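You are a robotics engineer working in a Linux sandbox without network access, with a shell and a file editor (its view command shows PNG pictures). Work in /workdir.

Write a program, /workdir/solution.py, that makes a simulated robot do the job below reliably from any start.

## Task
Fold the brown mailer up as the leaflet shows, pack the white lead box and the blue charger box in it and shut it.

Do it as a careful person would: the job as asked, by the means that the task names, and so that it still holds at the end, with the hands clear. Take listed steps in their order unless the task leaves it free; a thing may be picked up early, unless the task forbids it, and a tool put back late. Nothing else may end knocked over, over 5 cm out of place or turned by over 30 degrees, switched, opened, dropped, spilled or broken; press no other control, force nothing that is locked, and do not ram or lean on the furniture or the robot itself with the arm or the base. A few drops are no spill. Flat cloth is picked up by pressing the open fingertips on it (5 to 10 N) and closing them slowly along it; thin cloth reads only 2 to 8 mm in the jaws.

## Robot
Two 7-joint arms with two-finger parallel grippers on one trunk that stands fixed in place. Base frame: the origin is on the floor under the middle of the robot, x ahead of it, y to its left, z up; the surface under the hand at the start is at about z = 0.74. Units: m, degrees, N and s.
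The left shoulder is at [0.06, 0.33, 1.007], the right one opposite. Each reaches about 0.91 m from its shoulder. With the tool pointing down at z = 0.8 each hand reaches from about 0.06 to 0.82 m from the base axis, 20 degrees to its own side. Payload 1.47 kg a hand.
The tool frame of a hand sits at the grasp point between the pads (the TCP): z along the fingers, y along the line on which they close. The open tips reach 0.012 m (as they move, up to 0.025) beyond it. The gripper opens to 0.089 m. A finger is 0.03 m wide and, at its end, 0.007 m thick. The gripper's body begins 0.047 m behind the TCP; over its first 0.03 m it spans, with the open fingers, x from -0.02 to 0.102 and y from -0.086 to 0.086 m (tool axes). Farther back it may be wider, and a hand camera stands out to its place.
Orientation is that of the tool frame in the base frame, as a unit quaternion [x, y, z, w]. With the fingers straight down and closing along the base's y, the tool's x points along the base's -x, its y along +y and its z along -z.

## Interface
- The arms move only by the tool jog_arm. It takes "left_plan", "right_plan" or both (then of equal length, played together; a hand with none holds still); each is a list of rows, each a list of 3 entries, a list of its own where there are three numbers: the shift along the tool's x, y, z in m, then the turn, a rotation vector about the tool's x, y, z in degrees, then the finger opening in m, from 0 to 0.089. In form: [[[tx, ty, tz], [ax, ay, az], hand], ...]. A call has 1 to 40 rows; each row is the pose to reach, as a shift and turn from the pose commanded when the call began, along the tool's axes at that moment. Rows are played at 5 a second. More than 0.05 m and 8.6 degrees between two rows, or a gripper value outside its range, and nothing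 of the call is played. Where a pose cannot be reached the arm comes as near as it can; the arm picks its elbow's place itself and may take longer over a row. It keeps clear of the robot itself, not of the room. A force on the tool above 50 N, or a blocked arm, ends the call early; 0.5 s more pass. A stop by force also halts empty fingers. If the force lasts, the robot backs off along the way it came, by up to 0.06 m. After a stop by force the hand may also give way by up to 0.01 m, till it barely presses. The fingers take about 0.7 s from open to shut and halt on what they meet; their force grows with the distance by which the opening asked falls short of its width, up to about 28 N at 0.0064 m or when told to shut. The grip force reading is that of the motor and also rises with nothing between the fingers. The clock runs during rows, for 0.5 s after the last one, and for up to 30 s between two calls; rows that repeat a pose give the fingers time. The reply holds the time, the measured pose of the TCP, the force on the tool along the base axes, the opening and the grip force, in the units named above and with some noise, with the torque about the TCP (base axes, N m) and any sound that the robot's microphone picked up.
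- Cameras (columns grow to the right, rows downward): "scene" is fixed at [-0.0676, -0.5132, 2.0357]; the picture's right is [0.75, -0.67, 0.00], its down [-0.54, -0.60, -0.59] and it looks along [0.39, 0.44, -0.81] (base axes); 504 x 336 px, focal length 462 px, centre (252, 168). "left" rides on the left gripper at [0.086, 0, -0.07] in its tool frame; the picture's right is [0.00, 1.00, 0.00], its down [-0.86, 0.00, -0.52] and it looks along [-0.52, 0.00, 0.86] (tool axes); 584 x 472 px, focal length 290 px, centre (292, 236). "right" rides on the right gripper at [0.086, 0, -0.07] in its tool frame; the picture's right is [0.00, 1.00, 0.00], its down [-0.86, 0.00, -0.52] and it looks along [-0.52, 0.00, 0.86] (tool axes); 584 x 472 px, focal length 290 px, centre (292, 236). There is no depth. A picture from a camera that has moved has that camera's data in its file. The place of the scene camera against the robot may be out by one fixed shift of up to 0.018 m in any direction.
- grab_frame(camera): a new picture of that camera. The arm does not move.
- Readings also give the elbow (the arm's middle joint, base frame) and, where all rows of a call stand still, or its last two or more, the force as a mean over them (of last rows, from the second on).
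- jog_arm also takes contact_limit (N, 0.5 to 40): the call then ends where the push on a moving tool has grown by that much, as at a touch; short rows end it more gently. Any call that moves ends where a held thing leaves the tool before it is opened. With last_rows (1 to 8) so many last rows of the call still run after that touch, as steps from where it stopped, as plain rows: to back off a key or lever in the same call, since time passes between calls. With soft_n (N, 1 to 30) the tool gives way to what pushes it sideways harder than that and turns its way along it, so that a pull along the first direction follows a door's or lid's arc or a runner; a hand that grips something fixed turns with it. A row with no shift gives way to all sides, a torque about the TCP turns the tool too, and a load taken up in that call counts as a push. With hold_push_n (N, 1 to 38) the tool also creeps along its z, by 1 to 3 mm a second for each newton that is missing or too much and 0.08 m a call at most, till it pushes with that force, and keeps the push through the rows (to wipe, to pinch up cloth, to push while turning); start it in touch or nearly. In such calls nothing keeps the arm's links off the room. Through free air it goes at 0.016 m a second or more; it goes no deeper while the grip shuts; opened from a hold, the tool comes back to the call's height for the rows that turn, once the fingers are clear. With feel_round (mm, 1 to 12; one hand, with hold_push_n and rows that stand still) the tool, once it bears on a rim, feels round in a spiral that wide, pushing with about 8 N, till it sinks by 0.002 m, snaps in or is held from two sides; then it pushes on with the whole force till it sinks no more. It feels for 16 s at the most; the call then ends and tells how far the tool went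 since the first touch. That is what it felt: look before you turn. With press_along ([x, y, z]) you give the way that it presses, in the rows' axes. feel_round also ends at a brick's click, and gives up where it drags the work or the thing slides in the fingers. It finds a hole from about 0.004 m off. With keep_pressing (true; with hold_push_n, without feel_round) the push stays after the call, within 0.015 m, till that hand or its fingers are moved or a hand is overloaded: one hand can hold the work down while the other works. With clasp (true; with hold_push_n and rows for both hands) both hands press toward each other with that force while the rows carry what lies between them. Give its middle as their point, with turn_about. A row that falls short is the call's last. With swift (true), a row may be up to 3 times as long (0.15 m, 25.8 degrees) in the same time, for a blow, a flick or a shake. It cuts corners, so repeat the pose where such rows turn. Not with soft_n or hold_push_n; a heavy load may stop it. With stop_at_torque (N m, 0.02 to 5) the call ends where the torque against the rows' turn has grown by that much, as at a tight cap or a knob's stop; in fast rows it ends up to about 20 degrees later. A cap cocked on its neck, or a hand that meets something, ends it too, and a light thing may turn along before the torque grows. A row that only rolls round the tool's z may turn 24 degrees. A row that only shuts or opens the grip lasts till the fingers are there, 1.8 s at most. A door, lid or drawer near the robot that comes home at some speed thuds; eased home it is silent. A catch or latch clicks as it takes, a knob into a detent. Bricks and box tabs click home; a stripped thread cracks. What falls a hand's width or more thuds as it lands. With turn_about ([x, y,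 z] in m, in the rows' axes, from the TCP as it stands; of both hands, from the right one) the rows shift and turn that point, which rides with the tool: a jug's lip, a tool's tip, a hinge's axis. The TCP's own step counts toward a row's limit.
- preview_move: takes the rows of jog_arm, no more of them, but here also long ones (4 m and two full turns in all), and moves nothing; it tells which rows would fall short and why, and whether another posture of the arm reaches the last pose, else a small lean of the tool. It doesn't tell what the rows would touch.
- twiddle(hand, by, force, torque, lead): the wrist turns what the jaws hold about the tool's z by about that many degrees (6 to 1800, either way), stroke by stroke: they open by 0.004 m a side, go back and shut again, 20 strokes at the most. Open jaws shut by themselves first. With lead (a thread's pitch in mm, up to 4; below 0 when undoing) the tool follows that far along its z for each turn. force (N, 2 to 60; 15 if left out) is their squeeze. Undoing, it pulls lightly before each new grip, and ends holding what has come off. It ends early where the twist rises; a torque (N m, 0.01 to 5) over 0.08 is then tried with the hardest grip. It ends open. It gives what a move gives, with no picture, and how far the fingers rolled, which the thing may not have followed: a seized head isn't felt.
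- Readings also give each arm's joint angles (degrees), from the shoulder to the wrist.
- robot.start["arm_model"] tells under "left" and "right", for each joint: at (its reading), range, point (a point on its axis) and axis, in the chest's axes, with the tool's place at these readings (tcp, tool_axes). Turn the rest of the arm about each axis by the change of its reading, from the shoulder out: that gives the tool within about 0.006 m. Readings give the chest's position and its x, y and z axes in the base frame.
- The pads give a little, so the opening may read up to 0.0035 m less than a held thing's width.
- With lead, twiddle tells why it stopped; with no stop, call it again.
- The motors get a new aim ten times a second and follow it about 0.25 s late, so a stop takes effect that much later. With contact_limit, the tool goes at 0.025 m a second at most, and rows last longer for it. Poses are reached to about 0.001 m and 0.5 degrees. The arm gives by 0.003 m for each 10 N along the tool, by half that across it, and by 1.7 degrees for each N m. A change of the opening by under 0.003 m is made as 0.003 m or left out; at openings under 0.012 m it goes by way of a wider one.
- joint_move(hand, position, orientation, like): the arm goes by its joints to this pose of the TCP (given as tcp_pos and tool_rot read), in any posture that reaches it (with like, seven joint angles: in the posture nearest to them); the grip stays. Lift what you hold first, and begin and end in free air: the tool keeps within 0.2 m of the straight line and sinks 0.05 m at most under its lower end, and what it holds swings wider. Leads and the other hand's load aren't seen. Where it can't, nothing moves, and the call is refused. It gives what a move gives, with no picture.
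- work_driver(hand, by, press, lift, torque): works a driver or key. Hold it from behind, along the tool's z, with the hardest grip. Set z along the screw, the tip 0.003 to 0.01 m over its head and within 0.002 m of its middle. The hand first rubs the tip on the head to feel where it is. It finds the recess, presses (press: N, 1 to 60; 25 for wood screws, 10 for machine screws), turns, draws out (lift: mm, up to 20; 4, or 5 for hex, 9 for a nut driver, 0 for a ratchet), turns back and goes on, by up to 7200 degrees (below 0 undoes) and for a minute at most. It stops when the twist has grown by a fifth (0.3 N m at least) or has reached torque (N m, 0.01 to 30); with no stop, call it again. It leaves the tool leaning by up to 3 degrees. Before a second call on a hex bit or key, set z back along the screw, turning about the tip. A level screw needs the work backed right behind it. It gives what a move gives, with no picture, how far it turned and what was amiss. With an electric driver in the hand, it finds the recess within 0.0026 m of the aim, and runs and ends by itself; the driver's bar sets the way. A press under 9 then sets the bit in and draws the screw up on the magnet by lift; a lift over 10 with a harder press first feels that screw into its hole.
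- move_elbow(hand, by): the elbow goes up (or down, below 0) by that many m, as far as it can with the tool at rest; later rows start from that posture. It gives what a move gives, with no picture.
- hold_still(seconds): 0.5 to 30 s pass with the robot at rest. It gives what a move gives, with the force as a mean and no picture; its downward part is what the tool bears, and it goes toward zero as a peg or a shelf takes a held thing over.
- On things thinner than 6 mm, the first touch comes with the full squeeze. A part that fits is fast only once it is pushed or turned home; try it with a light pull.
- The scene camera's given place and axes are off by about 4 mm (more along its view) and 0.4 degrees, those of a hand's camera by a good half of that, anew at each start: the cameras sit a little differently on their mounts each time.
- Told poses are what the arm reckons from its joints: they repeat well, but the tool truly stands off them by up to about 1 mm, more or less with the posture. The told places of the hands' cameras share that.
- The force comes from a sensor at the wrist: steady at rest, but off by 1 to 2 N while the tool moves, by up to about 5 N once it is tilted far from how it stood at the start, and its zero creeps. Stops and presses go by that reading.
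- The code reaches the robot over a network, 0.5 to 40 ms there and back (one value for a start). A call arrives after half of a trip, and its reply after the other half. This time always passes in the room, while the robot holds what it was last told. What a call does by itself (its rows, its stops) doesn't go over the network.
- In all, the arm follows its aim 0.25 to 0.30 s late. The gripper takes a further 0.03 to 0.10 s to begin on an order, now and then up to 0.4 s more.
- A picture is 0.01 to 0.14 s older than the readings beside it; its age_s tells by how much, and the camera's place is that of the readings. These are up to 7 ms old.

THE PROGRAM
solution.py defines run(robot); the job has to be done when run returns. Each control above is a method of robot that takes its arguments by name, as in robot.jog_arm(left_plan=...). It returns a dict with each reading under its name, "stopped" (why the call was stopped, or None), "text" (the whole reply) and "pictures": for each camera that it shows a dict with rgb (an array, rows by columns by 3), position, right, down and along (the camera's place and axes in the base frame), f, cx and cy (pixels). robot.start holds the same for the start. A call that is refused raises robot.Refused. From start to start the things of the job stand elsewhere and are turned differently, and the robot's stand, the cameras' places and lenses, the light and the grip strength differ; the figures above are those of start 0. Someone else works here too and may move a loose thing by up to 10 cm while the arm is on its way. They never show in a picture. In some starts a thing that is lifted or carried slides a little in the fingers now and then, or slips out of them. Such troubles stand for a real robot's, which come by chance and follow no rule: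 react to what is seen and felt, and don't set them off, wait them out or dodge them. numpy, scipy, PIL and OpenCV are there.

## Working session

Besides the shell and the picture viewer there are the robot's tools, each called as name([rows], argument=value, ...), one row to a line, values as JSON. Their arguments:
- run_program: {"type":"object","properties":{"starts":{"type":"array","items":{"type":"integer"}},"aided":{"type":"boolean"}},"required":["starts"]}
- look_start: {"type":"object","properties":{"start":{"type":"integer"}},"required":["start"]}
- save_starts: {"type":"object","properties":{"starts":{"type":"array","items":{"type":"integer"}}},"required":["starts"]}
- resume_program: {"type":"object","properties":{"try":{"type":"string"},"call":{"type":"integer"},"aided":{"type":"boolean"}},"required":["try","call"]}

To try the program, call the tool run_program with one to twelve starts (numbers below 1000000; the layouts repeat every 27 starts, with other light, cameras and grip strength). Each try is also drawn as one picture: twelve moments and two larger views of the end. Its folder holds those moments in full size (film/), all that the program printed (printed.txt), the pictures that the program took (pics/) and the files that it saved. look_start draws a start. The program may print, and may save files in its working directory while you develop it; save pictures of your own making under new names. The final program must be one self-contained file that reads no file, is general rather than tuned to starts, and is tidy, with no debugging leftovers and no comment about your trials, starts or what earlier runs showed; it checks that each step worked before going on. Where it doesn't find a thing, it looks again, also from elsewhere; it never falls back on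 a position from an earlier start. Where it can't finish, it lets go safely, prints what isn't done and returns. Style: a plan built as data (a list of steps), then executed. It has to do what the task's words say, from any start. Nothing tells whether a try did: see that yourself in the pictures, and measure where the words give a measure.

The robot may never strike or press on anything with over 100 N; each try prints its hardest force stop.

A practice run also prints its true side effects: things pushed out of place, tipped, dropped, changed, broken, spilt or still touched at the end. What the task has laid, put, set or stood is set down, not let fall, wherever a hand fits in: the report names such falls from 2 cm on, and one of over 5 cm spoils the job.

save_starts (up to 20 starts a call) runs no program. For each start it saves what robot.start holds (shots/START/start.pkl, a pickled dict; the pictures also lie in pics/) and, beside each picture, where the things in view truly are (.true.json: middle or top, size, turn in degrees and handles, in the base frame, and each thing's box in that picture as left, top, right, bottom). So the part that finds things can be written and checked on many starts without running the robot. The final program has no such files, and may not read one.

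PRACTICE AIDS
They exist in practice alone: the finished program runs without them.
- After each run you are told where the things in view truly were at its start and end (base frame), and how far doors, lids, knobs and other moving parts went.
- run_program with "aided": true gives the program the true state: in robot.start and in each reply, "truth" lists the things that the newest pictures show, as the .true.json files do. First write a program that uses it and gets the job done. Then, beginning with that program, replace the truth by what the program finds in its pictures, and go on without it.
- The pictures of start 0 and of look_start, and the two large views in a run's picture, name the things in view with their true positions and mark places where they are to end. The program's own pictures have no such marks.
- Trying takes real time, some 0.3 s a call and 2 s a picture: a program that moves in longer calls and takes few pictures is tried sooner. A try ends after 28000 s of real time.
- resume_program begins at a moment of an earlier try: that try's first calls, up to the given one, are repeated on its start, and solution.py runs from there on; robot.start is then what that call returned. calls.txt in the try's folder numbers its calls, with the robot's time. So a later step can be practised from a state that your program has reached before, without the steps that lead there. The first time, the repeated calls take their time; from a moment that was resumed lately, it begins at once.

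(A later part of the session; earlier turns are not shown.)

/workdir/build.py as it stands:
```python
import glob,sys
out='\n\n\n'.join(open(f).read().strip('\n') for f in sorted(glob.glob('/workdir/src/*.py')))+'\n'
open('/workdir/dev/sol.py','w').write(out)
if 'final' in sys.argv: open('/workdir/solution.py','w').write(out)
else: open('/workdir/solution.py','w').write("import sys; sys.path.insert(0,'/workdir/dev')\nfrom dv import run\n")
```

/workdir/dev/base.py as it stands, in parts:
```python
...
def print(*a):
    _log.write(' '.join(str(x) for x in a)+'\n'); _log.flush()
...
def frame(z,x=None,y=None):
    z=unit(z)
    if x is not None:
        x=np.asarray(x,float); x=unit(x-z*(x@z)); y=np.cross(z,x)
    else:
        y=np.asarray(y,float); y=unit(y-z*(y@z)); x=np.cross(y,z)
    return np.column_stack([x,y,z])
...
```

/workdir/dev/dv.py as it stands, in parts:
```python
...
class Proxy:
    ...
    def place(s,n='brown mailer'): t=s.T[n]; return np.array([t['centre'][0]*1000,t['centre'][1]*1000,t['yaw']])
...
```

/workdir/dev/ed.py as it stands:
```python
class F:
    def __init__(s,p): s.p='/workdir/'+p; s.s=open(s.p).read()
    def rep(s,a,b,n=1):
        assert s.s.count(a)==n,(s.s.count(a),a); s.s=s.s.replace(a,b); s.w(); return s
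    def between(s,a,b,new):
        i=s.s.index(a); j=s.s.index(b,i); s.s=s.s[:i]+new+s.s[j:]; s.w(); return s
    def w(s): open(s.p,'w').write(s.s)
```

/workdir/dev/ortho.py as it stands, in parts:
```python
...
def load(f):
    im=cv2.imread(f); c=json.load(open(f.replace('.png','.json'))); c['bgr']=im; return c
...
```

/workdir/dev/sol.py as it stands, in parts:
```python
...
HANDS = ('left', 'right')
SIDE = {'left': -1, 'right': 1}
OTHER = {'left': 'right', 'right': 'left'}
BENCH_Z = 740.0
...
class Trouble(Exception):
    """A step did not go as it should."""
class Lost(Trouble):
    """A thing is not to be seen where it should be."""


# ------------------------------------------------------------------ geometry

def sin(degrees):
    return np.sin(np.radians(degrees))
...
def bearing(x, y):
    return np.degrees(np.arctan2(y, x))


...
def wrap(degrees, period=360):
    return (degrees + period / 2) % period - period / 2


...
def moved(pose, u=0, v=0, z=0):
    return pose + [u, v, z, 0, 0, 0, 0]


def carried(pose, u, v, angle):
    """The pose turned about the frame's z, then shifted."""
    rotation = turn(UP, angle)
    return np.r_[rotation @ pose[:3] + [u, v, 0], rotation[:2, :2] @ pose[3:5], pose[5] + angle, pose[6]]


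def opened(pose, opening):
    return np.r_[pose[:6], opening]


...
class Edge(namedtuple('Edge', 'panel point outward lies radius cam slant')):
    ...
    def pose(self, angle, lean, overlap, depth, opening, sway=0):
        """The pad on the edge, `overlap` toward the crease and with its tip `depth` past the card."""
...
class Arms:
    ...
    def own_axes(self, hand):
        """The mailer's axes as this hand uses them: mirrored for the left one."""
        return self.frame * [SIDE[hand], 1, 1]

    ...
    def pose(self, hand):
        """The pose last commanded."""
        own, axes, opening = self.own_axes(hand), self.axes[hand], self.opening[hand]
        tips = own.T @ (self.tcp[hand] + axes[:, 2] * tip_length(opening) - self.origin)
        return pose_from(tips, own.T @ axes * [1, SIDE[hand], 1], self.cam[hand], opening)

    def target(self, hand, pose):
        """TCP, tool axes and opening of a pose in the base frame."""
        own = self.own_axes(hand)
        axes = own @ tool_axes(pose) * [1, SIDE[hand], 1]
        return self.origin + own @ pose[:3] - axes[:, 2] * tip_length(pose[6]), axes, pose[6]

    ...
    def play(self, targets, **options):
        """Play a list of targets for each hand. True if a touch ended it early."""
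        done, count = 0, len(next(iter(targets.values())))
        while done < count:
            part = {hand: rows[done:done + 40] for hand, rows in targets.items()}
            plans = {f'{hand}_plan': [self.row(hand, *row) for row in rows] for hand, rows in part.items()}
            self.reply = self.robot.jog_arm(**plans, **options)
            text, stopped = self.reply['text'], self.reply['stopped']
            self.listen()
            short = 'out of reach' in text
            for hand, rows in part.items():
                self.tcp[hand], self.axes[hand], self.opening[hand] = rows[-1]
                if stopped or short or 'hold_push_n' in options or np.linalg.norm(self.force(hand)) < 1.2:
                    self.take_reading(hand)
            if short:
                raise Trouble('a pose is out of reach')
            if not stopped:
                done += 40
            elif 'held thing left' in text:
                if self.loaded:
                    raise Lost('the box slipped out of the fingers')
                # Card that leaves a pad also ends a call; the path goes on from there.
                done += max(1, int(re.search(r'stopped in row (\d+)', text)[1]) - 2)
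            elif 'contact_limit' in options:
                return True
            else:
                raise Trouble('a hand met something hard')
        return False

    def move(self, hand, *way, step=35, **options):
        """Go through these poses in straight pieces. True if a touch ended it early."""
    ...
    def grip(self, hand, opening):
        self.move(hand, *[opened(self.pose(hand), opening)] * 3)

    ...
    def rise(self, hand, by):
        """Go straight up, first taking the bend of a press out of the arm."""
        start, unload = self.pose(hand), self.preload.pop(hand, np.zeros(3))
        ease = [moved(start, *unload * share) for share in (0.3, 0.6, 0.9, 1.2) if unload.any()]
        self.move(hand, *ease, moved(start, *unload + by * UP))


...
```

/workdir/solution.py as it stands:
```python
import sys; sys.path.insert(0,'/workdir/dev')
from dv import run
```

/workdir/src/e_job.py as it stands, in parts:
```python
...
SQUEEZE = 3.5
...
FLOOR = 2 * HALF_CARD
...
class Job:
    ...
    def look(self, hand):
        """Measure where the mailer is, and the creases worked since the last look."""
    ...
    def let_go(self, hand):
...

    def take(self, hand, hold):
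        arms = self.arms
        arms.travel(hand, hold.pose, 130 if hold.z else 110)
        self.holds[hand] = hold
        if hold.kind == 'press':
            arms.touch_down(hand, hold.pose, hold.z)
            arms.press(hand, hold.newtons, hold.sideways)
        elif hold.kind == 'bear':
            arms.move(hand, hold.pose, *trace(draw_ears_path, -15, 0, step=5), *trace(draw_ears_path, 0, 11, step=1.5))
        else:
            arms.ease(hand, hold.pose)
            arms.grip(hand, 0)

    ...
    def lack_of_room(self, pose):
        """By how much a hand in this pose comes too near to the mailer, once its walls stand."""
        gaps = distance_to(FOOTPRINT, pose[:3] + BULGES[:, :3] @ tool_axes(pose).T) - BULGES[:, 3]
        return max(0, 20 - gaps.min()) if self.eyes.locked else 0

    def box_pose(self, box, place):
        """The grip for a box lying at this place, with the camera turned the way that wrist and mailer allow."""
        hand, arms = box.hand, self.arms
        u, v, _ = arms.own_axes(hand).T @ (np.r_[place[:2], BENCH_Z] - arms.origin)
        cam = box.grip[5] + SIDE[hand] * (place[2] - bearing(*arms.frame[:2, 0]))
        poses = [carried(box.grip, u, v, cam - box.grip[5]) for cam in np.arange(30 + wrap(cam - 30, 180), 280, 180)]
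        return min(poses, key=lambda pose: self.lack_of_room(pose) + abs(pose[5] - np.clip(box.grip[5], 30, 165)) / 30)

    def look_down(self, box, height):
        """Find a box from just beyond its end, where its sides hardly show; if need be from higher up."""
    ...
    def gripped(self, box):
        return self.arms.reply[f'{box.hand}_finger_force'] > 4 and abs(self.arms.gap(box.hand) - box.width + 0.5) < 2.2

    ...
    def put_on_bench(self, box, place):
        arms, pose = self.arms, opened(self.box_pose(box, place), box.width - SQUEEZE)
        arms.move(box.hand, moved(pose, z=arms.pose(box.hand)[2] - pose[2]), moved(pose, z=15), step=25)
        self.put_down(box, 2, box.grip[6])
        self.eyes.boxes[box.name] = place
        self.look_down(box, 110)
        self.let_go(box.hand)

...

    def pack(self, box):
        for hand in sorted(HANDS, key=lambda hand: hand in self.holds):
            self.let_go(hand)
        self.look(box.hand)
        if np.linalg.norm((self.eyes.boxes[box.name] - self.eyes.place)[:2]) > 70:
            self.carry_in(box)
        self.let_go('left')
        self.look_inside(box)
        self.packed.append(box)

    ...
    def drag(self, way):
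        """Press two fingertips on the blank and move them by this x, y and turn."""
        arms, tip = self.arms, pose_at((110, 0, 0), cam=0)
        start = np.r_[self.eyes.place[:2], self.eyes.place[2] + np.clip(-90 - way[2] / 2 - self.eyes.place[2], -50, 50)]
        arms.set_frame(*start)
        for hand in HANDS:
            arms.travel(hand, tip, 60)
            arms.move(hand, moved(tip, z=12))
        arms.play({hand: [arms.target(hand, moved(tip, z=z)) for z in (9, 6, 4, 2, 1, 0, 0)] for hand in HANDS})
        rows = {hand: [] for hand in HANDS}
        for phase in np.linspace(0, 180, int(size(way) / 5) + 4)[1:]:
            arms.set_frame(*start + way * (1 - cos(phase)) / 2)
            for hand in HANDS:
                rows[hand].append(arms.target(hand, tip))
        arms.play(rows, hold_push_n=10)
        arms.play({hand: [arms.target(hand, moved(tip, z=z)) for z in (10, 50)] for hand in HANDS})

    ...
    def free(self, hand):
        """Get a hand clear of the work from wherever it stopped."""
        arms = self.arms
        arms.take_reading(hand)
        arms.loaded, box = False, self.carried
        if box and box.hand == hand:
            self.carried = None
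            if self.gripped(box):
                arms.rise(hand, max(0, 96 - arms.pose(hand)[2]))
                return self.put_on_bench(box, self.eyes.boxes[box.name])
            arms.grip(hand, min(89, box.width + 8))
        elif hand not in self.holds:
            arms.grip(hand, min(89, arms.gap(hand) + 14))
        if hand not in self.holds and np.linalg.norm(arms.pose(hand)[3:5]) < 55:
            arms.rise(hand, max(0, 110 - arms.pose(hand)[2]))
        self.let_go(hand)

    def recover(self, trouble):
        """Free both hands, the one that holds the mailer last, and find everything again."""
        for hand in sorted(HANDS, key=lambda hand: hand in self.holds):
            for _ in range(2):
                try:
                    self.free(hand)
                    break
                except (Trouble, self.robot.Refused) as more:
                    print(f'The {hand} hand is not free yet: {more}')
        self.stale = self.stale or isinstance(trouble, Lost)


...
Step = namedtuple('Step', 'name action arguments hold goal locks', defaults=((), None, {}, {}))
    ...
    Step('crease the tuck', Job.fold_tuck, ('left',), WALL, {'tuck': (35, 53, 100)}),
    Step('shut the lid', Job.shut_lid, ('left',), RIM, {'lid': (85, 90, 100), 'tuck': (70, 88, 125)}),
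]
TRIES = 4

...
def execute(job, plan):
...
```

```bash
cd /workdir && python3 -c "
import pickle,glob
print(pickle.load(open(sorted(glob.glob('/workdir/shots/*/start.pkl'))[0],'rb'))['arm_model']['right']['range'])"; cat > dev/cfg.py <<'E'
RESUME='/workdir/runs/089_start13/st15.pkl'; FROM=15; UNTIL=18; TRIES=4; DUMP=True; PRINT=False; TOL=2.9
def go(job,P,log):
    import sol, numpy as np
    real=sol.Job.pick; seen={}
    W={'left':[(200,50,135)],'right':[(180,10,268),(225,40,150)]}
    def pick(self,box):
        real(self,box)
        if W[box.hand]:
            u,v,cam=W[box.hand].pop(0)
            arms,hand=self.arms,box.hand
            g=sol.opened(sol.moved(box.grip,z=15),box.width-3.5); now=arms.pose(hand)
            arms.move(hand,sol.moved(now,u=330-now[0]),sol.carried(g,330,v,cam-g[5]),step=25)
            if cam==268: arms.move(hand,sol.carried(g,u,v,cam-g[5]),step=25)
            else: arms.move(hand,sol.carried(g,330,-130,cam-g[5]),sol.carried(g,u+20,-130,cam-g[5]),step=25)
            arms.loaded=False; arms.grip(hand,box.width+6); arms.rise(hand,20); arms.loaded=True
            raise sol.Lost('test slip')
    sol.Job.pick=pick
    sol.execute(job,sol.PLAN[15:18])
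E
```

```text
[[-175.0, 175.0], [-116.0, 118.0], [-175.0, 175.0], [-3.0, 181.0], [-175.0, 175.0], [-95.0, 178.0], [-175.0, 175.0]]
```

resume_program(try="089_start13", call=368, aided=true)

```text
start 13: the program ran to its end; ended at 1194 s after 213 calls; force stops 0; side effects: none; picture: runs/091_start13/film.png
truly, at the start (base frame, m): brown mailer middle [0.38, 0.121, 0.741], turned -82.0 degrees; white lead box middle [0.485, 0.462, 0.749], turned 62.0 degrees; brown mailer inside top [0.384, 0.121, 0.743], turned -82.0 degrees; blue charger box middle [0.511, -0.268, 0.751], turned -2.0 degrees; brown mailer left inner wall middle [0.352, 0.321, 0.741], turned to 0.0 degrees (shut 90.0, open 0.0); brown mailer left wall top middle [0.357, 0.286, 0.741], turned to 0.0 degrees (shut 90.0, open 0.0); brown mailer left back ear middle [0.452, 0.253, 0.741], turned to 0.0 degrees (shut 90.0, open 0.0); brown mailer left lid wing middle [0.545, 0.256, 0.741], turned to 0.0 degrees (shut 90.0, open 0.0); brown mailer left outer wall middle [0.362, 0.25, 0.741], turned to -0.0 degrees (shut 90.0, open 0.0); brown mailer right wall top middle [0.404, -0.044, 0.741], turned to 0.0 degrees (shut 90.0, open 0.0); brown mailer right outer wall middle [0.399, -0.009, 0.741], turned to -0.0 degrees (shut 90.0, open 0.0); brown mailer right inner wall middle [0.409, -0.079, 0.741], turned to 0.0 degrees (shut 90.0, open 0.0); brown mailer right front ear middle [0.308, -0.012, 0.741], turned to -0.0 degrees (shut 90.0, open 0.0); brown mailer left front ear middle [0.274, 0.228, 0.741], turned to -0.0 degrees (shut 90.0, open 0.0); brown mailer right back ear middle [0.487, 0.013, 0.741], turned to 0.0 degrees (shut 90.0, open 0.0); brown mailer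 back wall middle [0.471, 0.134, 0.741], turned to -0.0 degrees (shut 90.0, open 0.0)
truly, at the end (base frame, m): brown mailer middle [0.415, 0.008, 0.741], turned -86.0 degrees; white lead box middle [0.389, 0.004, 0.752], turned -86.0 degrees; brown mailer inside top [0.419, 0.009, 0.743], turned -86.0 degrees; blue charger box middle [0.286, -0.245, 0.751], turned 151.0 degrees; brown mailer left lid wing middle [0.469, 0.124, 0.864], turned to -0.0 degrees (shut 90.0, open 0.0); brown mailer right lid wing middle [0.485, -0.098, 0.864], turned to -0.8 degrees (shut 90.0, open 0.0); brown mailer right wall top middle [0.421, -0.087, 0.807], turned to 88.5 degrees (shut 90.0, open 0.0); brown mailer left wall top middle [0.408, 0.103, 0.807], turned to 85.7 degrees (shut 90.0, open 0.0); brown mailer right outer wall middle [0.422, -0.09, 0.774], turned to 89.6 degrees (shut 90.0, open 0.0); brown mailer left outer wall middle [0.407, 0.107, 0.774], turned to 89.6 degrees (shut 90.0, open 0.0); brown mailer left inner wall middle [0.408, 0.1, 0.775], turned to 93.7 degrees (shut 90.0, open 0.0); brown mailer right inner wall middle [0.421, -0.083, 0.775], turned to 90.9 degrees (shut 90.0, open 0.0); brown mailer left back ear middle [0.441, 0.106, 0.773], turned to 89.5 degrees (shut 90.0, open 0.0); brown mailer left front ear middle [0.375, 0.101, 0.773], turned to 89.5 degrees (shut 90.0, open 0.0); brown mailer tuck flap middle [0.48, 0.013, 0.95], turned to -0.0 degrees (shut 90.0, open 0.0); brown mailer lid middle [0.477, 0.013, 0.864], turned to -1.8 degrees (shut 90.0, open 0.0)
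truly, parts that move: brown mailer left inner wall turns from 90 (shut) to 0 (open) degrees: 0 at the start, 0 to 93.7 on the way, 93.7 at the end; brown mailer left wall top turns from 90 (shut) to 0 (open) degrees: 0 at the start, 0 to 86.8 on the way, 85.7 at the end; brown mailer left back ear turns from 90 (shut) to 0 (open) degrees: 0 at the start, 0 to 89.5 on the way, 89.5 at the end; brown mailer left lid wing turns from 90 (shut) to 0 (open) degrees: 0 at the start, 0 to 0 on the way, -0 at the end; brown mailer left outer wall turns from 90 (shut) to 0 (open) degrees: -0 at the start, -0 to 89.6 on the way, 89.6 at the end; brown mailer right wall top turns from 90 (shut) to 0 (open) degrees: 0 at the start, 0 to 88.5 on the way, 88.5 at the end; brown mailer right outer wall turns from 90 (shut) to 0 (open) degrees: -0 at the start, -0 to 89.6 on the way, 89.6 at the end; brown mailer right inner wall turns from 90 (shut) to 0 (open) degrees: 0 at the start, 0 to 90.9 on the way, 90.9 at the end
Could not pack the white lead box: test slip
Could not pack the blue charger box: test slip
Could not pack the blue charger box: test slip
Could not pack the blue charger box: a pose is out of reach
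Could not pack the blue charger box: a pose is out of reach
Not done: pack the blue charger box
```

```bash
cd /workdir && dev/H 130 | grep 'find_box\|False\|##\|whit\[\|blue\[\|STOP\|REF\|AT\[' | head -70
```

```text
 >2 find_box True white sc81 [484.8 462 62 ] err[-0.2 0 0 ]
 >3 find_box True white sc60 [485.1 462.6 62 ] err[0.1 0.6 0 ]
388 t892 l[457.9 79.5 9 ] F[ 0 0 -0] o44/6N whit[484 462 62 12 0] 
389 t893 l[458 78.8 24.1] F[ 0 1 -1] o44/6N whit[484 462 62 27 0] 
390 t898 l[329.6 50.6 24.7] F[0 1 0] o44/6N whit[458 334 -44 27 0] 
391 t901 l[ 219.7 -130.6 23.9] F[ 0 1 -1] o44/6N whit[279 221 -44 27 0] 
392 t902 l[ 220.7 -129.8 23.7] F[ 0 0 -0] o50 whit[279 221 -44 9 0] 
## 15 pack the white lead box @368 t903 [412 2 -89] 
## !! Could not pack the white lead box: test slip
 >5 find_box True white sc106 [279.8 220.1 136 ] err[ 0.8 -0.9 0 ]
 >6 find_box True blue sc45 [ 474.8 -338.7 180 ] err[-0.2 1.3 0 ]
 >8 find_box True white sc57 [278.3 220.5 136 ] err[-0.7 -0.5 0 ]
 >9 find_box True white sc37 [277.8 221 136 ] err[-1.2 0 0 ]
432 t968 l[ 222 -132.2 9.4] F[-0 0 0] o44/6N whit[278 220 -44 11 0] 
433 t969 l[ 221.8 -131.3 24.8] F[ 0 1 -1] o44/5N whit[279 220 -44 26 0] 
434 t976 l[ 0.4 -18.2 95.8] F[-0 1 -0] o44/6N whit[396 0 -89 97 0] 
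435 t979 l[ 0.3 -17.8 36.5] F[-0 1 -0] o44/5N whit[396 0 -89 38 0] 
436 t981 l[ 0.4 -17.7 24.1] F[-0 1 -0] o44/6N whit[396 0 -89 25 0] 
437 t982 l[ 0.6 -18 23.5] F[0 1 0] o49 whit[396 0 -88 12 0] 
 >11 find_box True white sc58 [395.1 -0.3 92 ] err[-0.9 -0.3 0 ]
## 15 pack the white lead box @398 t997 [412 2 -89] 
 >13 find_box True white sc64 [395.3 -0.3 92 ] err[-0.7 -0.3 0 ]
451 t1008 r[ 3.9 15.9 12.9] F[0 0 1] o0/14N whit[386 0 -89 12 0] 
 >15 find_box True white sc53 [385.5 -0.8 91 ] err[-0.5 -0.8 0 ]
## 16 make room behind it @445 t1012 [412 2 -89] 
 >17 find_box True blue sc103 [ 474.1 -338.7 0 ] err[-0.9 1.3 0 ]
 >18 find_box True blue sc102 [ 474.1 -338.7 0 ] err[-0.9 1.3 0 ]
470 t1032 r[334.5 54.9 10 ] F[ 0 -0 0] o80/6N blue[ 474 -340 0 15 0] 
471 t1033 r[334.1 54.1 24.9] F[ 0 -0 0] o80/5N blue[ 473 -339 0 29 0] 
472 t1037 r[329.7 2.2 25.2] F[ 0 -0 0] o80/6N blue[ 429 -328 89 30 0] 
473 t1039 r[179.1 1.9 25 ] F[ 0 -0 0] o80/6N blue[ 426 -177 89 30 0] 
474 t1040 r[179.6 1.9 24.1] F[ 0 -0 1] o86 blue[ 427 -178 88 11 0] 
## 17 pack the blue charger box @455 t1041 [412 2 -89] 
## !! Could not pack the blue charger box: test slip
 >20 find_box True blue sc50 [ 427.7 -178.3 88 ] err[ 0.7 -0.3 0 ]
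 >22 find_box True blue sc98 [ 427 -178.3 88 ] err[ 0 -0.3 0 ]
 >23 find_box True blue sc104 [ 427.7 -178.3 88 ] err[ 0.7 -0.3 0 ]
514 t1101 r[180.3 19.8 32.1] F[ 1 -1 1] o89 AT[415 8 -86 0] whit[389 4 -86 12 0] 
516 t1104 r[182.5 21.1 9.9] F[ 0 -0 1] o80/5N blue[ 428 -179 88 13 0] 
517 t1105 r[182.7 20.8 25.3] F[ 0 -0 0] o80/6N blue[ 428 -179 88 28 0] 
518 t1109 r[321.4 44.2 24.5] F[ 0 -0 0] o80/6N blue[ 458 -326 151 28 1] 
519 t1112 r[ 238.4 -126.2 25.3] F[ 0 -1 0] o80/5N blue[ 286 -245 151 29 0] 
520 t1113 r[ 238.9 -126.1 25.2] F[ 0 -0 1] o86 blue[ 286 -245 151 11 0] 
## 17 pack the blue charger box @480 t1114 [415 8 -86] 
## !! Could not pack the blue charger box: test slip
 >25 find_box True blue sc70 [ 287.3 -245.2 151 ] err[ 1.3 -0.2 0 ]
 >27 find_box True blue sc51 [ 285.9 -246.3 152 ] err[-0.1 -1.3 1 ]
 >28 find_box True blue sc44 [ 285.6 -246.9 152 ] err[-0.4 -1.9 1 ]
## 17 pack the blue charger box @526 t1169 [415 8 -86] 
## !! Could not pack the blue charger box: a pose is out of reach
 >30 find_box True blue sc53 [ 285.9 -246.3 151 ] err[-0.1 -1.3 0 ]
 >31 find_box True blue sc44 [ 286.1 -247.4 152 ] err[ 0.1 -2.4 1 ]
## 17 pack the blue charger box @563 t1187 [415 8 -86] 
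## !! Could not pack the blue charger box: a pose is out of reach
## !! Not done: pack the blue charger box
```

```bash
cd /workdir && grep -B3 -A1 'out of reach' runs/091_start13/log.txt | head -12 | cut -c1-330
```

```text
554 t1166   r[ 211.7 -127.3   53.7] F[ 1. -0.  1.] o89 j[12, 17, 136]  
555 t1166   r[ 212.3 -126.6   53.9] F[ 0. -0.  1.] o89 j[12, 16, 135]  
   >28 find_box True blue  sc44 [ 285.6 -246.9  152. ] err[-0.4 -1.9  1. ]
558 t1169   r[ 240.9 -145.9   54. ] F[0. 0. 0.] o89 j[16, 1, 117]  ["right hand out of reach, approached as far as the arm can: row 3 (row 3: the arm would meet the robot's body; short by 0.014 m and 5.0 degre"]
## 17 pack the blue charger box @526 t1169 [415.   8. -86.] 
## !! Could not pack the blue charger box: a pose is out of reach
559 t1170   l[290.   -0.7 170. ] F[ 0.  1. -0.] o14 j[12, -6, 98]  
--
571 t1183   r[ 213.2 -125.3   53.9] F[0. 0. 0.] o89 j[6, 23, 134]  
572 t1184   r[ 213.1 -126.5   54.1] F[ 0. -0.  0.] o89 j[7, 23, 133]  
   >31 find_box True blue  sc44 [ 286.1 -247.4  152. ] err[ 0.1 -2.4  1. ]
575 t1187   r[ 242.6 -144.    54.4] F[0. 0. 0.] o89 j[13, 7, 112]  ["right hand out of reach, approached as far as the arm can: row 3 (row 3: the arm would meet the robot's body; short by 0.013 m and 4.0 degre"]
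```

```bash
cd /workdir && cat > /tmp/e.py <<'E'
import sys; sys.path.insert(0,'/workdir/dev')
from ed import F
f=F('src/e_job.py')
f.between("    def box_pose(self","    def look_down(",'''    def box_pose(self, box, place):
        """The grip for a box lying at this place, turned the way that keeps off the mailer and the robot."""
        hand, arms = box.hand, self.arms

        def awkwardness(pose):
            tcp, axes, _ = arms.target(hand, pose)
            wrist, usual = tcp - 240 * axes[:, 2], np.clip(box.grip[5], 30, 165)
            return self.lack_of_room(pose) + 2 * max(0, 260 - wrist[0]) + abs(pose[5] - usual) / 30

        u, v, _ = arms.own_axes(hand).T @ (np.r_[place[:2], BENCH_Z] - arms.origin)
        least = 30 + wrap(box.grip[5] + SIDE[hand] * (place[2] - bearing(*arms.frame[:2, 0])) - 30, 180)
        return min((carried(box.grip, u, v, cam - box.grip[5]) for cam in np.arange(least, 275, 180)), key=awkwardness)

''')
f.between("        slot = opened(moved(box.grip, v=box.slot","        if arms.move(hand, moved(slot, z=24)",'''        lifted = arms.pose(hand)
        clear = moved(lifted, u=max(0, 325 - lifted[0]))
        if self.lack_of_room(lifted):
            arms.move(hand, clear, step=25)
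            self.look(OTHER[hand])
            self.let_go(OTHER[hand])
        slot = opened(moved(box.grip, v=box.slot, z=FLOOR), box.width - SQUEEZE)
        above, beside = moved(slot, z=84), np.r_[240, slot[1] - 12, clear[2], slot[3:]]
        arms.move(hand, clear, np.r_[clear[:3], slot[3:5], min(slot[5], 250), slot[6]], beside,
                  moved(above, 190, -12), moved(above, v=-12), above, step=25)
''')
E
python3 /tmp/e.py && python3 build.py && awk 'length>120' dev/sol.py; sed -i "s/'left':\[(200,50,135)\]/'left':[]/" dev/cfg.py
```

```text
(no output)
```

resume_program(try="089_start13", call=368, aided=true)

```text
start 13: the program ran to its end; ended at 1125 s after 168 calls; force stops 0; side effects: none; picture: runs/092_start13/film.png
truly, at the start (base frame, m): brown mailer middle [0.38, 0.121, 0.741], turned -82.0 degrees; white lead box middle [0.485, 0.462, 0.749], turned 62.0 degrees; brown mailer inside top [0.384, 0.121, 0.743], turned -82.0 degrees; blue charger box middle [0.511, -0.268, 0.751], turned -2.0 degrees; brown mailer left inner wall middle [0.352, 0.321, 0.741], turned to 0.0 degrees (shut 90.0, open 0.0); brown mailer left wall top middle [0.357, 0.286, 0.741], turned to 0.0 degrees (shut 90.0, open 0.0); brown mailer left back ear middle [0.452, 0.253, 0.741], turned to 0.0 degrees (shut 90.0, open 0.0); brown mailer left lid wing middle [0.545, 0.256, 0.741], turned to 0.0 degrees (shut 90.0, open 0.0); brown mailer left outer wall middle [0.362, 0.25, 0.741], turned to -0.0 degrees (shut 90.0, open 0.0); brown mailer right wall top middle [0.404, -0.044, 0.741], turned to 0.0 degrees (shut 90.0, open 0.0); brown mailer right outer wall middle [0.399, -0.009, 0.741], turned to -0.0 degrees (shut 90.0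, open 0.0); brown mailer right inner wall middle [0.409, -0.079, 0.741], turned to 0.0 degrees (shut 90.0, open 0.0); brown mailer right front ear middle [0.308, -0.012, 0.741], turned to -0.0 degrees (shut 90.0, open 0.0); brown mailer left front ear middle [0.274, 0.228, 0.741], turned to -0.0 degrees (shut 90.0, open 0.0); brown mailer right back ear middle [0.487, 0.013, 0.741], turned to 0.0 degrees (shut 90.0, open 0.0); brown mailer back wall middle [0.471, 0.134, 0.741], turned to -0.0 degrees (shut 90.0, open 0.0)
truly, at the end (base frame, m): brown mailer middle [0.419, 0.002, 0.741], turned -83.0 degrees; white lead box middle [0.392, -0.002, 0.752], turned 96.0 degrees; brown mailer inside top [0.423, 0.002, 0.743], turned -83.0 degrees; blue charger box middle [0.311, -0.342, 0.751], turned -107.0 degrees; brown mailer left lid wing middle [0.47, 0.119, 0.864], turned to -0.0 degrees (shut 90.0, open 0.0); brown mailer left wall top middle [0.408, 0.096, 0.807], turned to 85.7 degrees (shut 90.0, open 0.0); brown mailer left outer wall middle [0.408, 0.1, 0.774], turned to 89.6 degrees (shut 90.0, open 0.0); brown mailer left inner wall middle [0.409, 0.093, 0.775], turned to 93.7 degrees (shut 90.0, open 0.0); brown mailer right outer wall middle [0.43, -0.096, 0.774], turned to 89.6 degrees (shut 90.0, open 0.0); brown mailer right wall top middle [0.43, -0.093, 0.807], turned to 88.5 degrees (shut 90.0, open 0.0); brown mailer right inner wall middle [0.43, -0.089, 0.775], turned to 90.9 degrees (shut 90.0, open 0.0); brown mailer tuck flap middle [0.488, 0.01, 0.95], turned to -0.0 degrees (shut 90.0, open 0.0); brown mailer lid middle [0.482, 0.009, 0.864], turned to -3.1 degrees (shut 90.0, open 0.0); brown mailer right lid wing middle [0.496, -0.101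, 0.864], turned to -1.5 degrees (shut 90.0, open 0.0); brown mailer back wall middle [0.478, 0.009, 0.774], turned to 89.3 degrees (shut 90.0, open 0.0); brown mailer front wall middle [0.36, -0.005, 0.774], turned to 89.4 degrees (shut 90.0, open 0.0)
truly, parts that move: brown mailer left inner wall turns from 90 (shut) to 0 (open) degrees: 0 at the start, 0 to 93.7 on the way, 93.7 at the end; brown mailer left wall top turns from 90 (shut) to 0 (open) degrees: 0 at the start, 0 to 86.8 on the way, 85.7 at the end; brown mailer left back ear turns from 90 (shut) to 0 (open) degrees: 0 at the start, 0 to 89.5 on the way, 89.5 at the end; brown mailer left lid wing turns from 90 (shut) to 0 (open) degrees: 0 at the start, 0 to 0 on the way, -0 at the end; brown mailer left outer wall turns from 90 (shut) to 0 (open) degrees: -0 at the start, -0 to 89.6 on the way, 89.6 at the end; brown mailer right wall top turns from 90 (shut) to 0 (open) degrees: 0 at the start, 0 to 88.5 on the way, 88.5 at the end; brown mailer right outer wall turns from 90 (shut) to 0 (open) degrees: -0 at the start, -0 to 89.6 on the way, 89.6 at the end; brown mailer right inner wall turns from 90 (shut) to 0 (open) degrees: 0 at the start, 0 to 90.9 on the way, 90.9 at the end
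Could not pack the blue charger box: test slip
Could not pack the blue charger box: test slip
Could not pack the blue charger box: a pose is out of reach
The right hand is not free yet: a pose is out of reach
The right hand is not free yet: a pose is out of reach
Could not pack the blue charger box: a pose is out of reach
The right hand is not free yet: a pose is out of reach
The right hand is not free yet: a pose is out of reach
Not done: pack the blue charger box
```

```bash
cd /workdir && dev/H 130 | grep 'False\|##\|blue\[\|STOP\|REF\|AT\[' | tail -24
```

```text
## 17 pack the blue charger box @409 t961 [412 2 -89] 
## !! Could not pack the blue charger box: test slip
468 t1022 r[179.4 19 32.4] F[ 0 -0 1] o88 AT[418 2 -84 0] whit[391 -1 96 12 0] 
470 t1025 r[179.8 19.6 10 ] F[ 1 -0 0] o80/6N blue[ 427 -177 90 15 0] 
471 t1026 r[179.8 19.5 25.3] F[ 0 -0 0] o80/6N blue[ 427 -177 90 30 0] 
472 t1029 r[322.8 44.1 24.3] F[ 0 -0 0] o80/6N blue[ 458 -327 151 29 0] 
473 t1032 r[ 237.6 -126.6 25.1] F[ 1 -0 0] o80/5N blue[ 286 -245 151 30 0] 
474 t1034 r[ 238.2 -126.7 24.2] F[ 0 -0 1] o86 blue[ 286 -245 152 11 0] 
## 17 pack the blue charger box @434 t1034 [419 2 -83] 
## !! Could not pack the blue charger box: test slip
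516 t1099 r[ 222.6 -156.6 9.4] F[ 0 -1 0] o80/6N blue[ 287 -244 152 14 0] 
517 t1100 r[ 222.7 -156.5 25 ] F[ 0 -0 0] o80/5N blue[ 287 -244 152 30 0] 
518 t1101 r[ 324.6 -156.9 25 ] F[ 0 -0 0] o80/6N blue[ 298 -345 152 30 1] 
523 t1112 r[ 324.5 -156.4 25.1] F[0 0 0] o80/5N blue[ 311 -343 -106 30 7] ["right hand out of reach, approached as far as the arm 
## 17 pack the blue charger box @480 t1112 [419 2 -83] 
## !! Could not pack the blue charger box: a pose is out of reach
## !! The right hand is not free yet: a pose is out of reach
527 t1116 r[ 325.2 -156.5 23.9] F[ 0 -0 1] o89 blue[ 311 -342 -107 11 0] 
## !! The right hand is not free yet: a pose is out of reach
## 17 pack the blue charger box @528 t1117 [419 2 -83] 
## !! Could not pack the blue charger box: a pose is out of reach
## !! The right hand is not free yet: a pose is out of reach
## !! The right hand is not free yet: a pose is out of reach
## !! Not done: pack the blue charger box
```

```bash
cd /workdir && cat > /tmp/e.py <<'E'
import sys; sys.path.insert(0,'/workdir/dev')
from ed import F
F('src/a_model.py').rep('''    """A thing is not to be seen where it should be."""
''','''    """A thing is not to be seen where it should be."""


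class OutOfReach(Trouble):
    """An arm fell short of a pose."""
''')
F('src/d_arms.py').rep("raise Trouble('a pose is out of reach')","raise OutOfReach('a pose is out of reach')")
f=F('src/e_job.py')
f.rep("        clear = moved(lifted, u=max(0, 325 - lifted[0]))\n","        clear = np.r_[np.maximum(lifted[:2], (325, -30)), lifted[2:]]\n")
f.rep("""            self.carried = None
            if self.gripped(box):
                arms.rise(hand, max(0, 96 - arms.pose(hand)[2]))
                return self.put_on_bench(box, self.eyes.boxes[box.name])
""","""            if self.gripped(box):
                arms.rise(hand, max(0, 96 - arms.pose(hand)[2]))
                return self.put_on_bench(box, self.eyes.boxes[box.name])
            self.carried = None
""")
f.rep("""            for _ in range(2):
                try:
                    self.free(hand)
                    break
                except (Trouble, self.robot.Refused) as more:
                    print(f'The {hand} hand is not free yet: {more}')
""","""            cramped = False
            for _ in range(3):
                try:
                    if cramped:
                        self.arms.move(hand, moved(self.arms.pose(hand), v=60))
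                    self.free(hand)
                    break
                except (Trouble, self.robot.Refused) as more:
                    print(f'The {hand} hand is not free yet: {more}')
                    cramped = isinstance(more, OutOfReach)
""")
E
python3 /tmp/e.py && python3 build.py && awk 'length>120' dev/sol.py; sed -i 's/sol.PLAN\[15:18\]/sol.PLAN[15:]/' dev/cfg.py
```

```text
(no output)
```

resume_program(try="089_start13", call=368, aided=true)

```text
start 13: the program ran to its end; ended at 1344 s after 244 calls; force stops 0; side effects: none; picture: runs/093_start13/film.png
truly, at the start (base frame, m): brown mailer middle [0.38, 0.121, 0.741], turned -82.0 degrees; white lead box middle [0.485, 0.462, 0.749], turned 62.0 degrees; brown mailer inside top [0.384, 0.121, 0.743], turned -82.0 degrees; blue charger box middle [0.511, -0.268, 0.751], turned -2.0 degrees; brown mailer left inner wall middle [0.352, 0.321, 0.741], turned to 0.0 degrees (shut 90.0, open 0.0); brown mailer left wall top middle [0.357, 0.286, 0.741], turned to 0.0 degrees (shut 90.0, open 0.0); brown mailer left back ear middle [0.452, 0.253, 0.741], turned to 0.0 degrees (shut 90.0, open 0.0); brown mailer left lid wing middle [0.545, 0.256, 0.741], turned to 0.0 degrees (shut 90.0, open 0.0); brown mailer left outer wall middle [0.362, 0.25, 0.741], turned to -0.0 degrees (shut 90.0, open 0.0); brown mailer right wall top middle [0.404, -0.044, 0.741], turned to 0.0 degrees (shut 90.0, open 0.0); brown mailer right outer wall middle [0.399, -0.009, 0.741], turned to -0.0 degrees (shut 90.0, open 0.0); brown mailer right inner wall middle [0.409, -0.079, 0.741], turned to 0.0 degrees (shut 90.0, open 0.0); brown mailer right front ear middle [0.308,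 -0.012, 0.741], turned to -0.0 degrees (shut 90.0, open 0.0); brown mailer left front ear middle [0.274, 0.228, 0.741], turned to -0.0 degrees (shut 90.0, open 0.0); brown mailer right back ear middle [0.487, 0.013, 0.741], turned to 0.0 degrees (shut 90.0, open 0.0); brown mailer back wall middle [0.471, 0.134, 0.741], turned to -0.0 degrees (shut 90.0, open 0.0)
truly, at the end (base frame, m): brown mailer left wall top middle [0.408, 0.096, 0.807], turned to 84.6 degrees (shut 90.0, open 0.0); brown mailer right wall top middle [0.427, -0.094, 0.807], turned to 87.0 degrees (shut 90.0, open 0.0); brown mailer left outer wall middle [0.407, 0.099, 0.774], turned to 89.6 degrees (shut 90.0, open 0.0); brown mailer right outer wall middle [0.427, -0.097, 0.774], turned to 89.6 degrees (shut 90.0, open 0.0); brown mailer left inner wall middle [0.408, 0.092, 0.775], turned to 94.8 degrees (shut 90.0, open 0.0); brown mailer left lid wing middle [0.409, 0.088, 0.78], turned to 89.1 degrees (shut 90.0, open 0.0); brown mailer right lid wing middle [0.427, -0.086, 0.78], turned to 89.2 degrees (shut 90.0, open 0.0); brown mailer right inner wall middle [0.427, -0.09, 0.775], turned to 92.4 degrees (shut 90.0, open 0.0); brown mailer lid middle [0.418, 0.001, 0.804], turned to 91.1 degrees (shut 90.0, open 0.0); brown mailer back wall middle [0.475, 0.007, 0.774], turned to 91.1 degrees (shut 90.0, open 0.0); brown mailer tuck flap middle [0.361, -0.005, 0.773], turned to 88.5 degrees (shut 90.0, open 0.0); brown mailer front wall middle [0.358, -0.005, 0.774], turned to 89.3 degrees (shut 90.0, open 0.0)
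truly, parts that move: brown mailer left inner wall turns from 90 (shut) to 0 (open) degrees: 0 at the start, 0 to 94.8 on the way, 94.8 at the end; brown mailer left wall top turns from 90 (shut) to 0 (open) degrees: 0 at the start, 0 to 86.8 on the way, 84.6 at the end; brown mailer left back ear turns from 90 (shut) to 0 (open) degrees: 0 at the start, 0 to 89.5 on the way, 89.5 at the end; brown mailer left lid wing turns from 90 (shut) to 0 (open) degrees: 0 at the start, 0 to 151.1 on the way, 89.1 at the end; brown mailer left outer wall turns from 90 (shut) to 0 (open) degrees: -0 at the start, -0 to 90.3 on the way, 89.6 at the end; brown mailer right wall top turns from 90 (shut) to 0 (open) degrees: 0 at the start, 0 to 88.5 on the way, 87 at the end; brown mailer right outer wall turns from 90 (shut) to 0 (open) degrees: -0 at the start, -0 to 90.2 on the way, 89.6 at the end; brown mailer right inner wall turns from 90 (shut) to 0 (open) degrees: 0 at the start, 0 to 92.4 on the way, 92.4 at the end
Could not pack the blue charger box: test slip
Could not pack the blue charger box: test slip
The mailer is packed and shut.
```

```bash
cd /workdir && dev/H 130 | grep 'False\|##\|blue\[\|REF' | tail -16
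```

```text
518 t1100 r[325.3 -29.5 24.1] F[ 0 -0 0] o80/5N blue[ 422 -332 151 29 0] 
523 t1112 r[-1.2 18.9 97.7] F[0 0 0] o80/5N blue[447 6 -83 103 0] 
524 t1116 r[ 0.4 20.3 36.2] F[0 0 0] o80/6N blue[448 4 -83 42 0] 
525 t1119 r[ 1.1 20.5 8.7] F[0 0 1] o80/6N blue[448 4 -83 14 0] STOP 
## 17 pack the blue charger box @480 t1132 [419 2 -84] 
539 t1149 l[ 94 -24.8 44.1] F[-0 -0 -0] o10/20N blue[448 1 -83 14 0] whit[393 -4 96 13 0] 
545 t1167 |lF[ 1 2 -0] r[56 41.3 90.8] F[ 2 -1 1] o0/14N wingR=153 AT[420 2 -83 0] blue[450 4 -82 14 0] whit[395 -3 97 13 0] 
547 t1177 r[199.9 -1.1 139.1] F[1 0 0] o0/15N wingR=89 AT[418 0 -84 0] blue[448 1 -84 14 0] whit[392 -4 96 13 0] 
## 18 turn in the right wing @533 t1186 [418 0 -84] wingR=89
558 t1197 r[ 93.7 -24.1 45.3] F[1 1 1] o10/20N blue[448 3 -84 14 0] whit[392 -2 96 13 0] 
564 t1215 l[57.7 42 90.8] F[ 2 -3 -0] o0/15N |rF[2 1 1] lid=-6 wingL=151 AT[420 -1 -85 0] blue[450 0 -85 14 0] whit[394 -4 94 13 0
566 t1225 l[200.4 -0.6 140.1] F[0 1 0] o0/14N wingL=88 AT[418 1 -84 0] blue[448 2 -84 14 0] whit[392 -3 96 13 0] 
## 19 turn in the left wing @552 t1233 [417 1 -84] wingL=88
## 20 crease the tuck @571 t1272 [417 1 -84] lid=0 tuck=54
## 21 shut the lid @584 t1336 [417 1 -84] lid=91 tuck=88
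## !! The mailer is packed and shut.
```

```bash
cd /workdir && cat > /tmp/e.py <<'E'
import sys; sys.path.insert(0,'/workdir/dev')
from ed import F
f=F('src/e_job.py')
f.rep('''    def take(self, hand, hold):
''','''    def stand_clear(self):
        for hand in sorted(HANDS, key=lambda hand: hand in self.holds):
            self.let_go(hand)

    def take(self, hand, hold):
''')
f.rep('''    def pack(self, box):
        for hand in sorted(HANDS, key=lambda hand: hand in self.holds):
            self.let_go(hand)
''','''    def pack(self, box):
        self.stand_clear()
''')
f.rep('''(70, 88, 125)}),
]''','''(70, 88, 125)}),
    Step('take the hands away', Job.stand_clear),
]''')
f.rep('''    for hand in HANDS:
        job.let_go(hand)
    print(''','''    print(''')
E
python3 /tmp/e.py && echo "RESUME=None; FROM=0; UNTIL=0; TRIES=4; DUMP=True; PRINT=False; TOL=2.9" > dev/cfg.py && python3 build.py final && cp -r src bak/src_094 && awk 'length>120' solution.py; wc -l solution.py; grep -n 'truth\|open(\|pickle\|/workdir\|^import\|^from' solution.py; python3 -c "import solution; print(len(solution.PLAN))"
```

```text
1412 solution.py
13:import re
14:from collections import namedtuple
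15:from functools import partial
17:import cv2
18:import numpy as np
19:from scipy.ndimage import map_coordinates
20:from scipy.spatial.transform import Rotation
23
```

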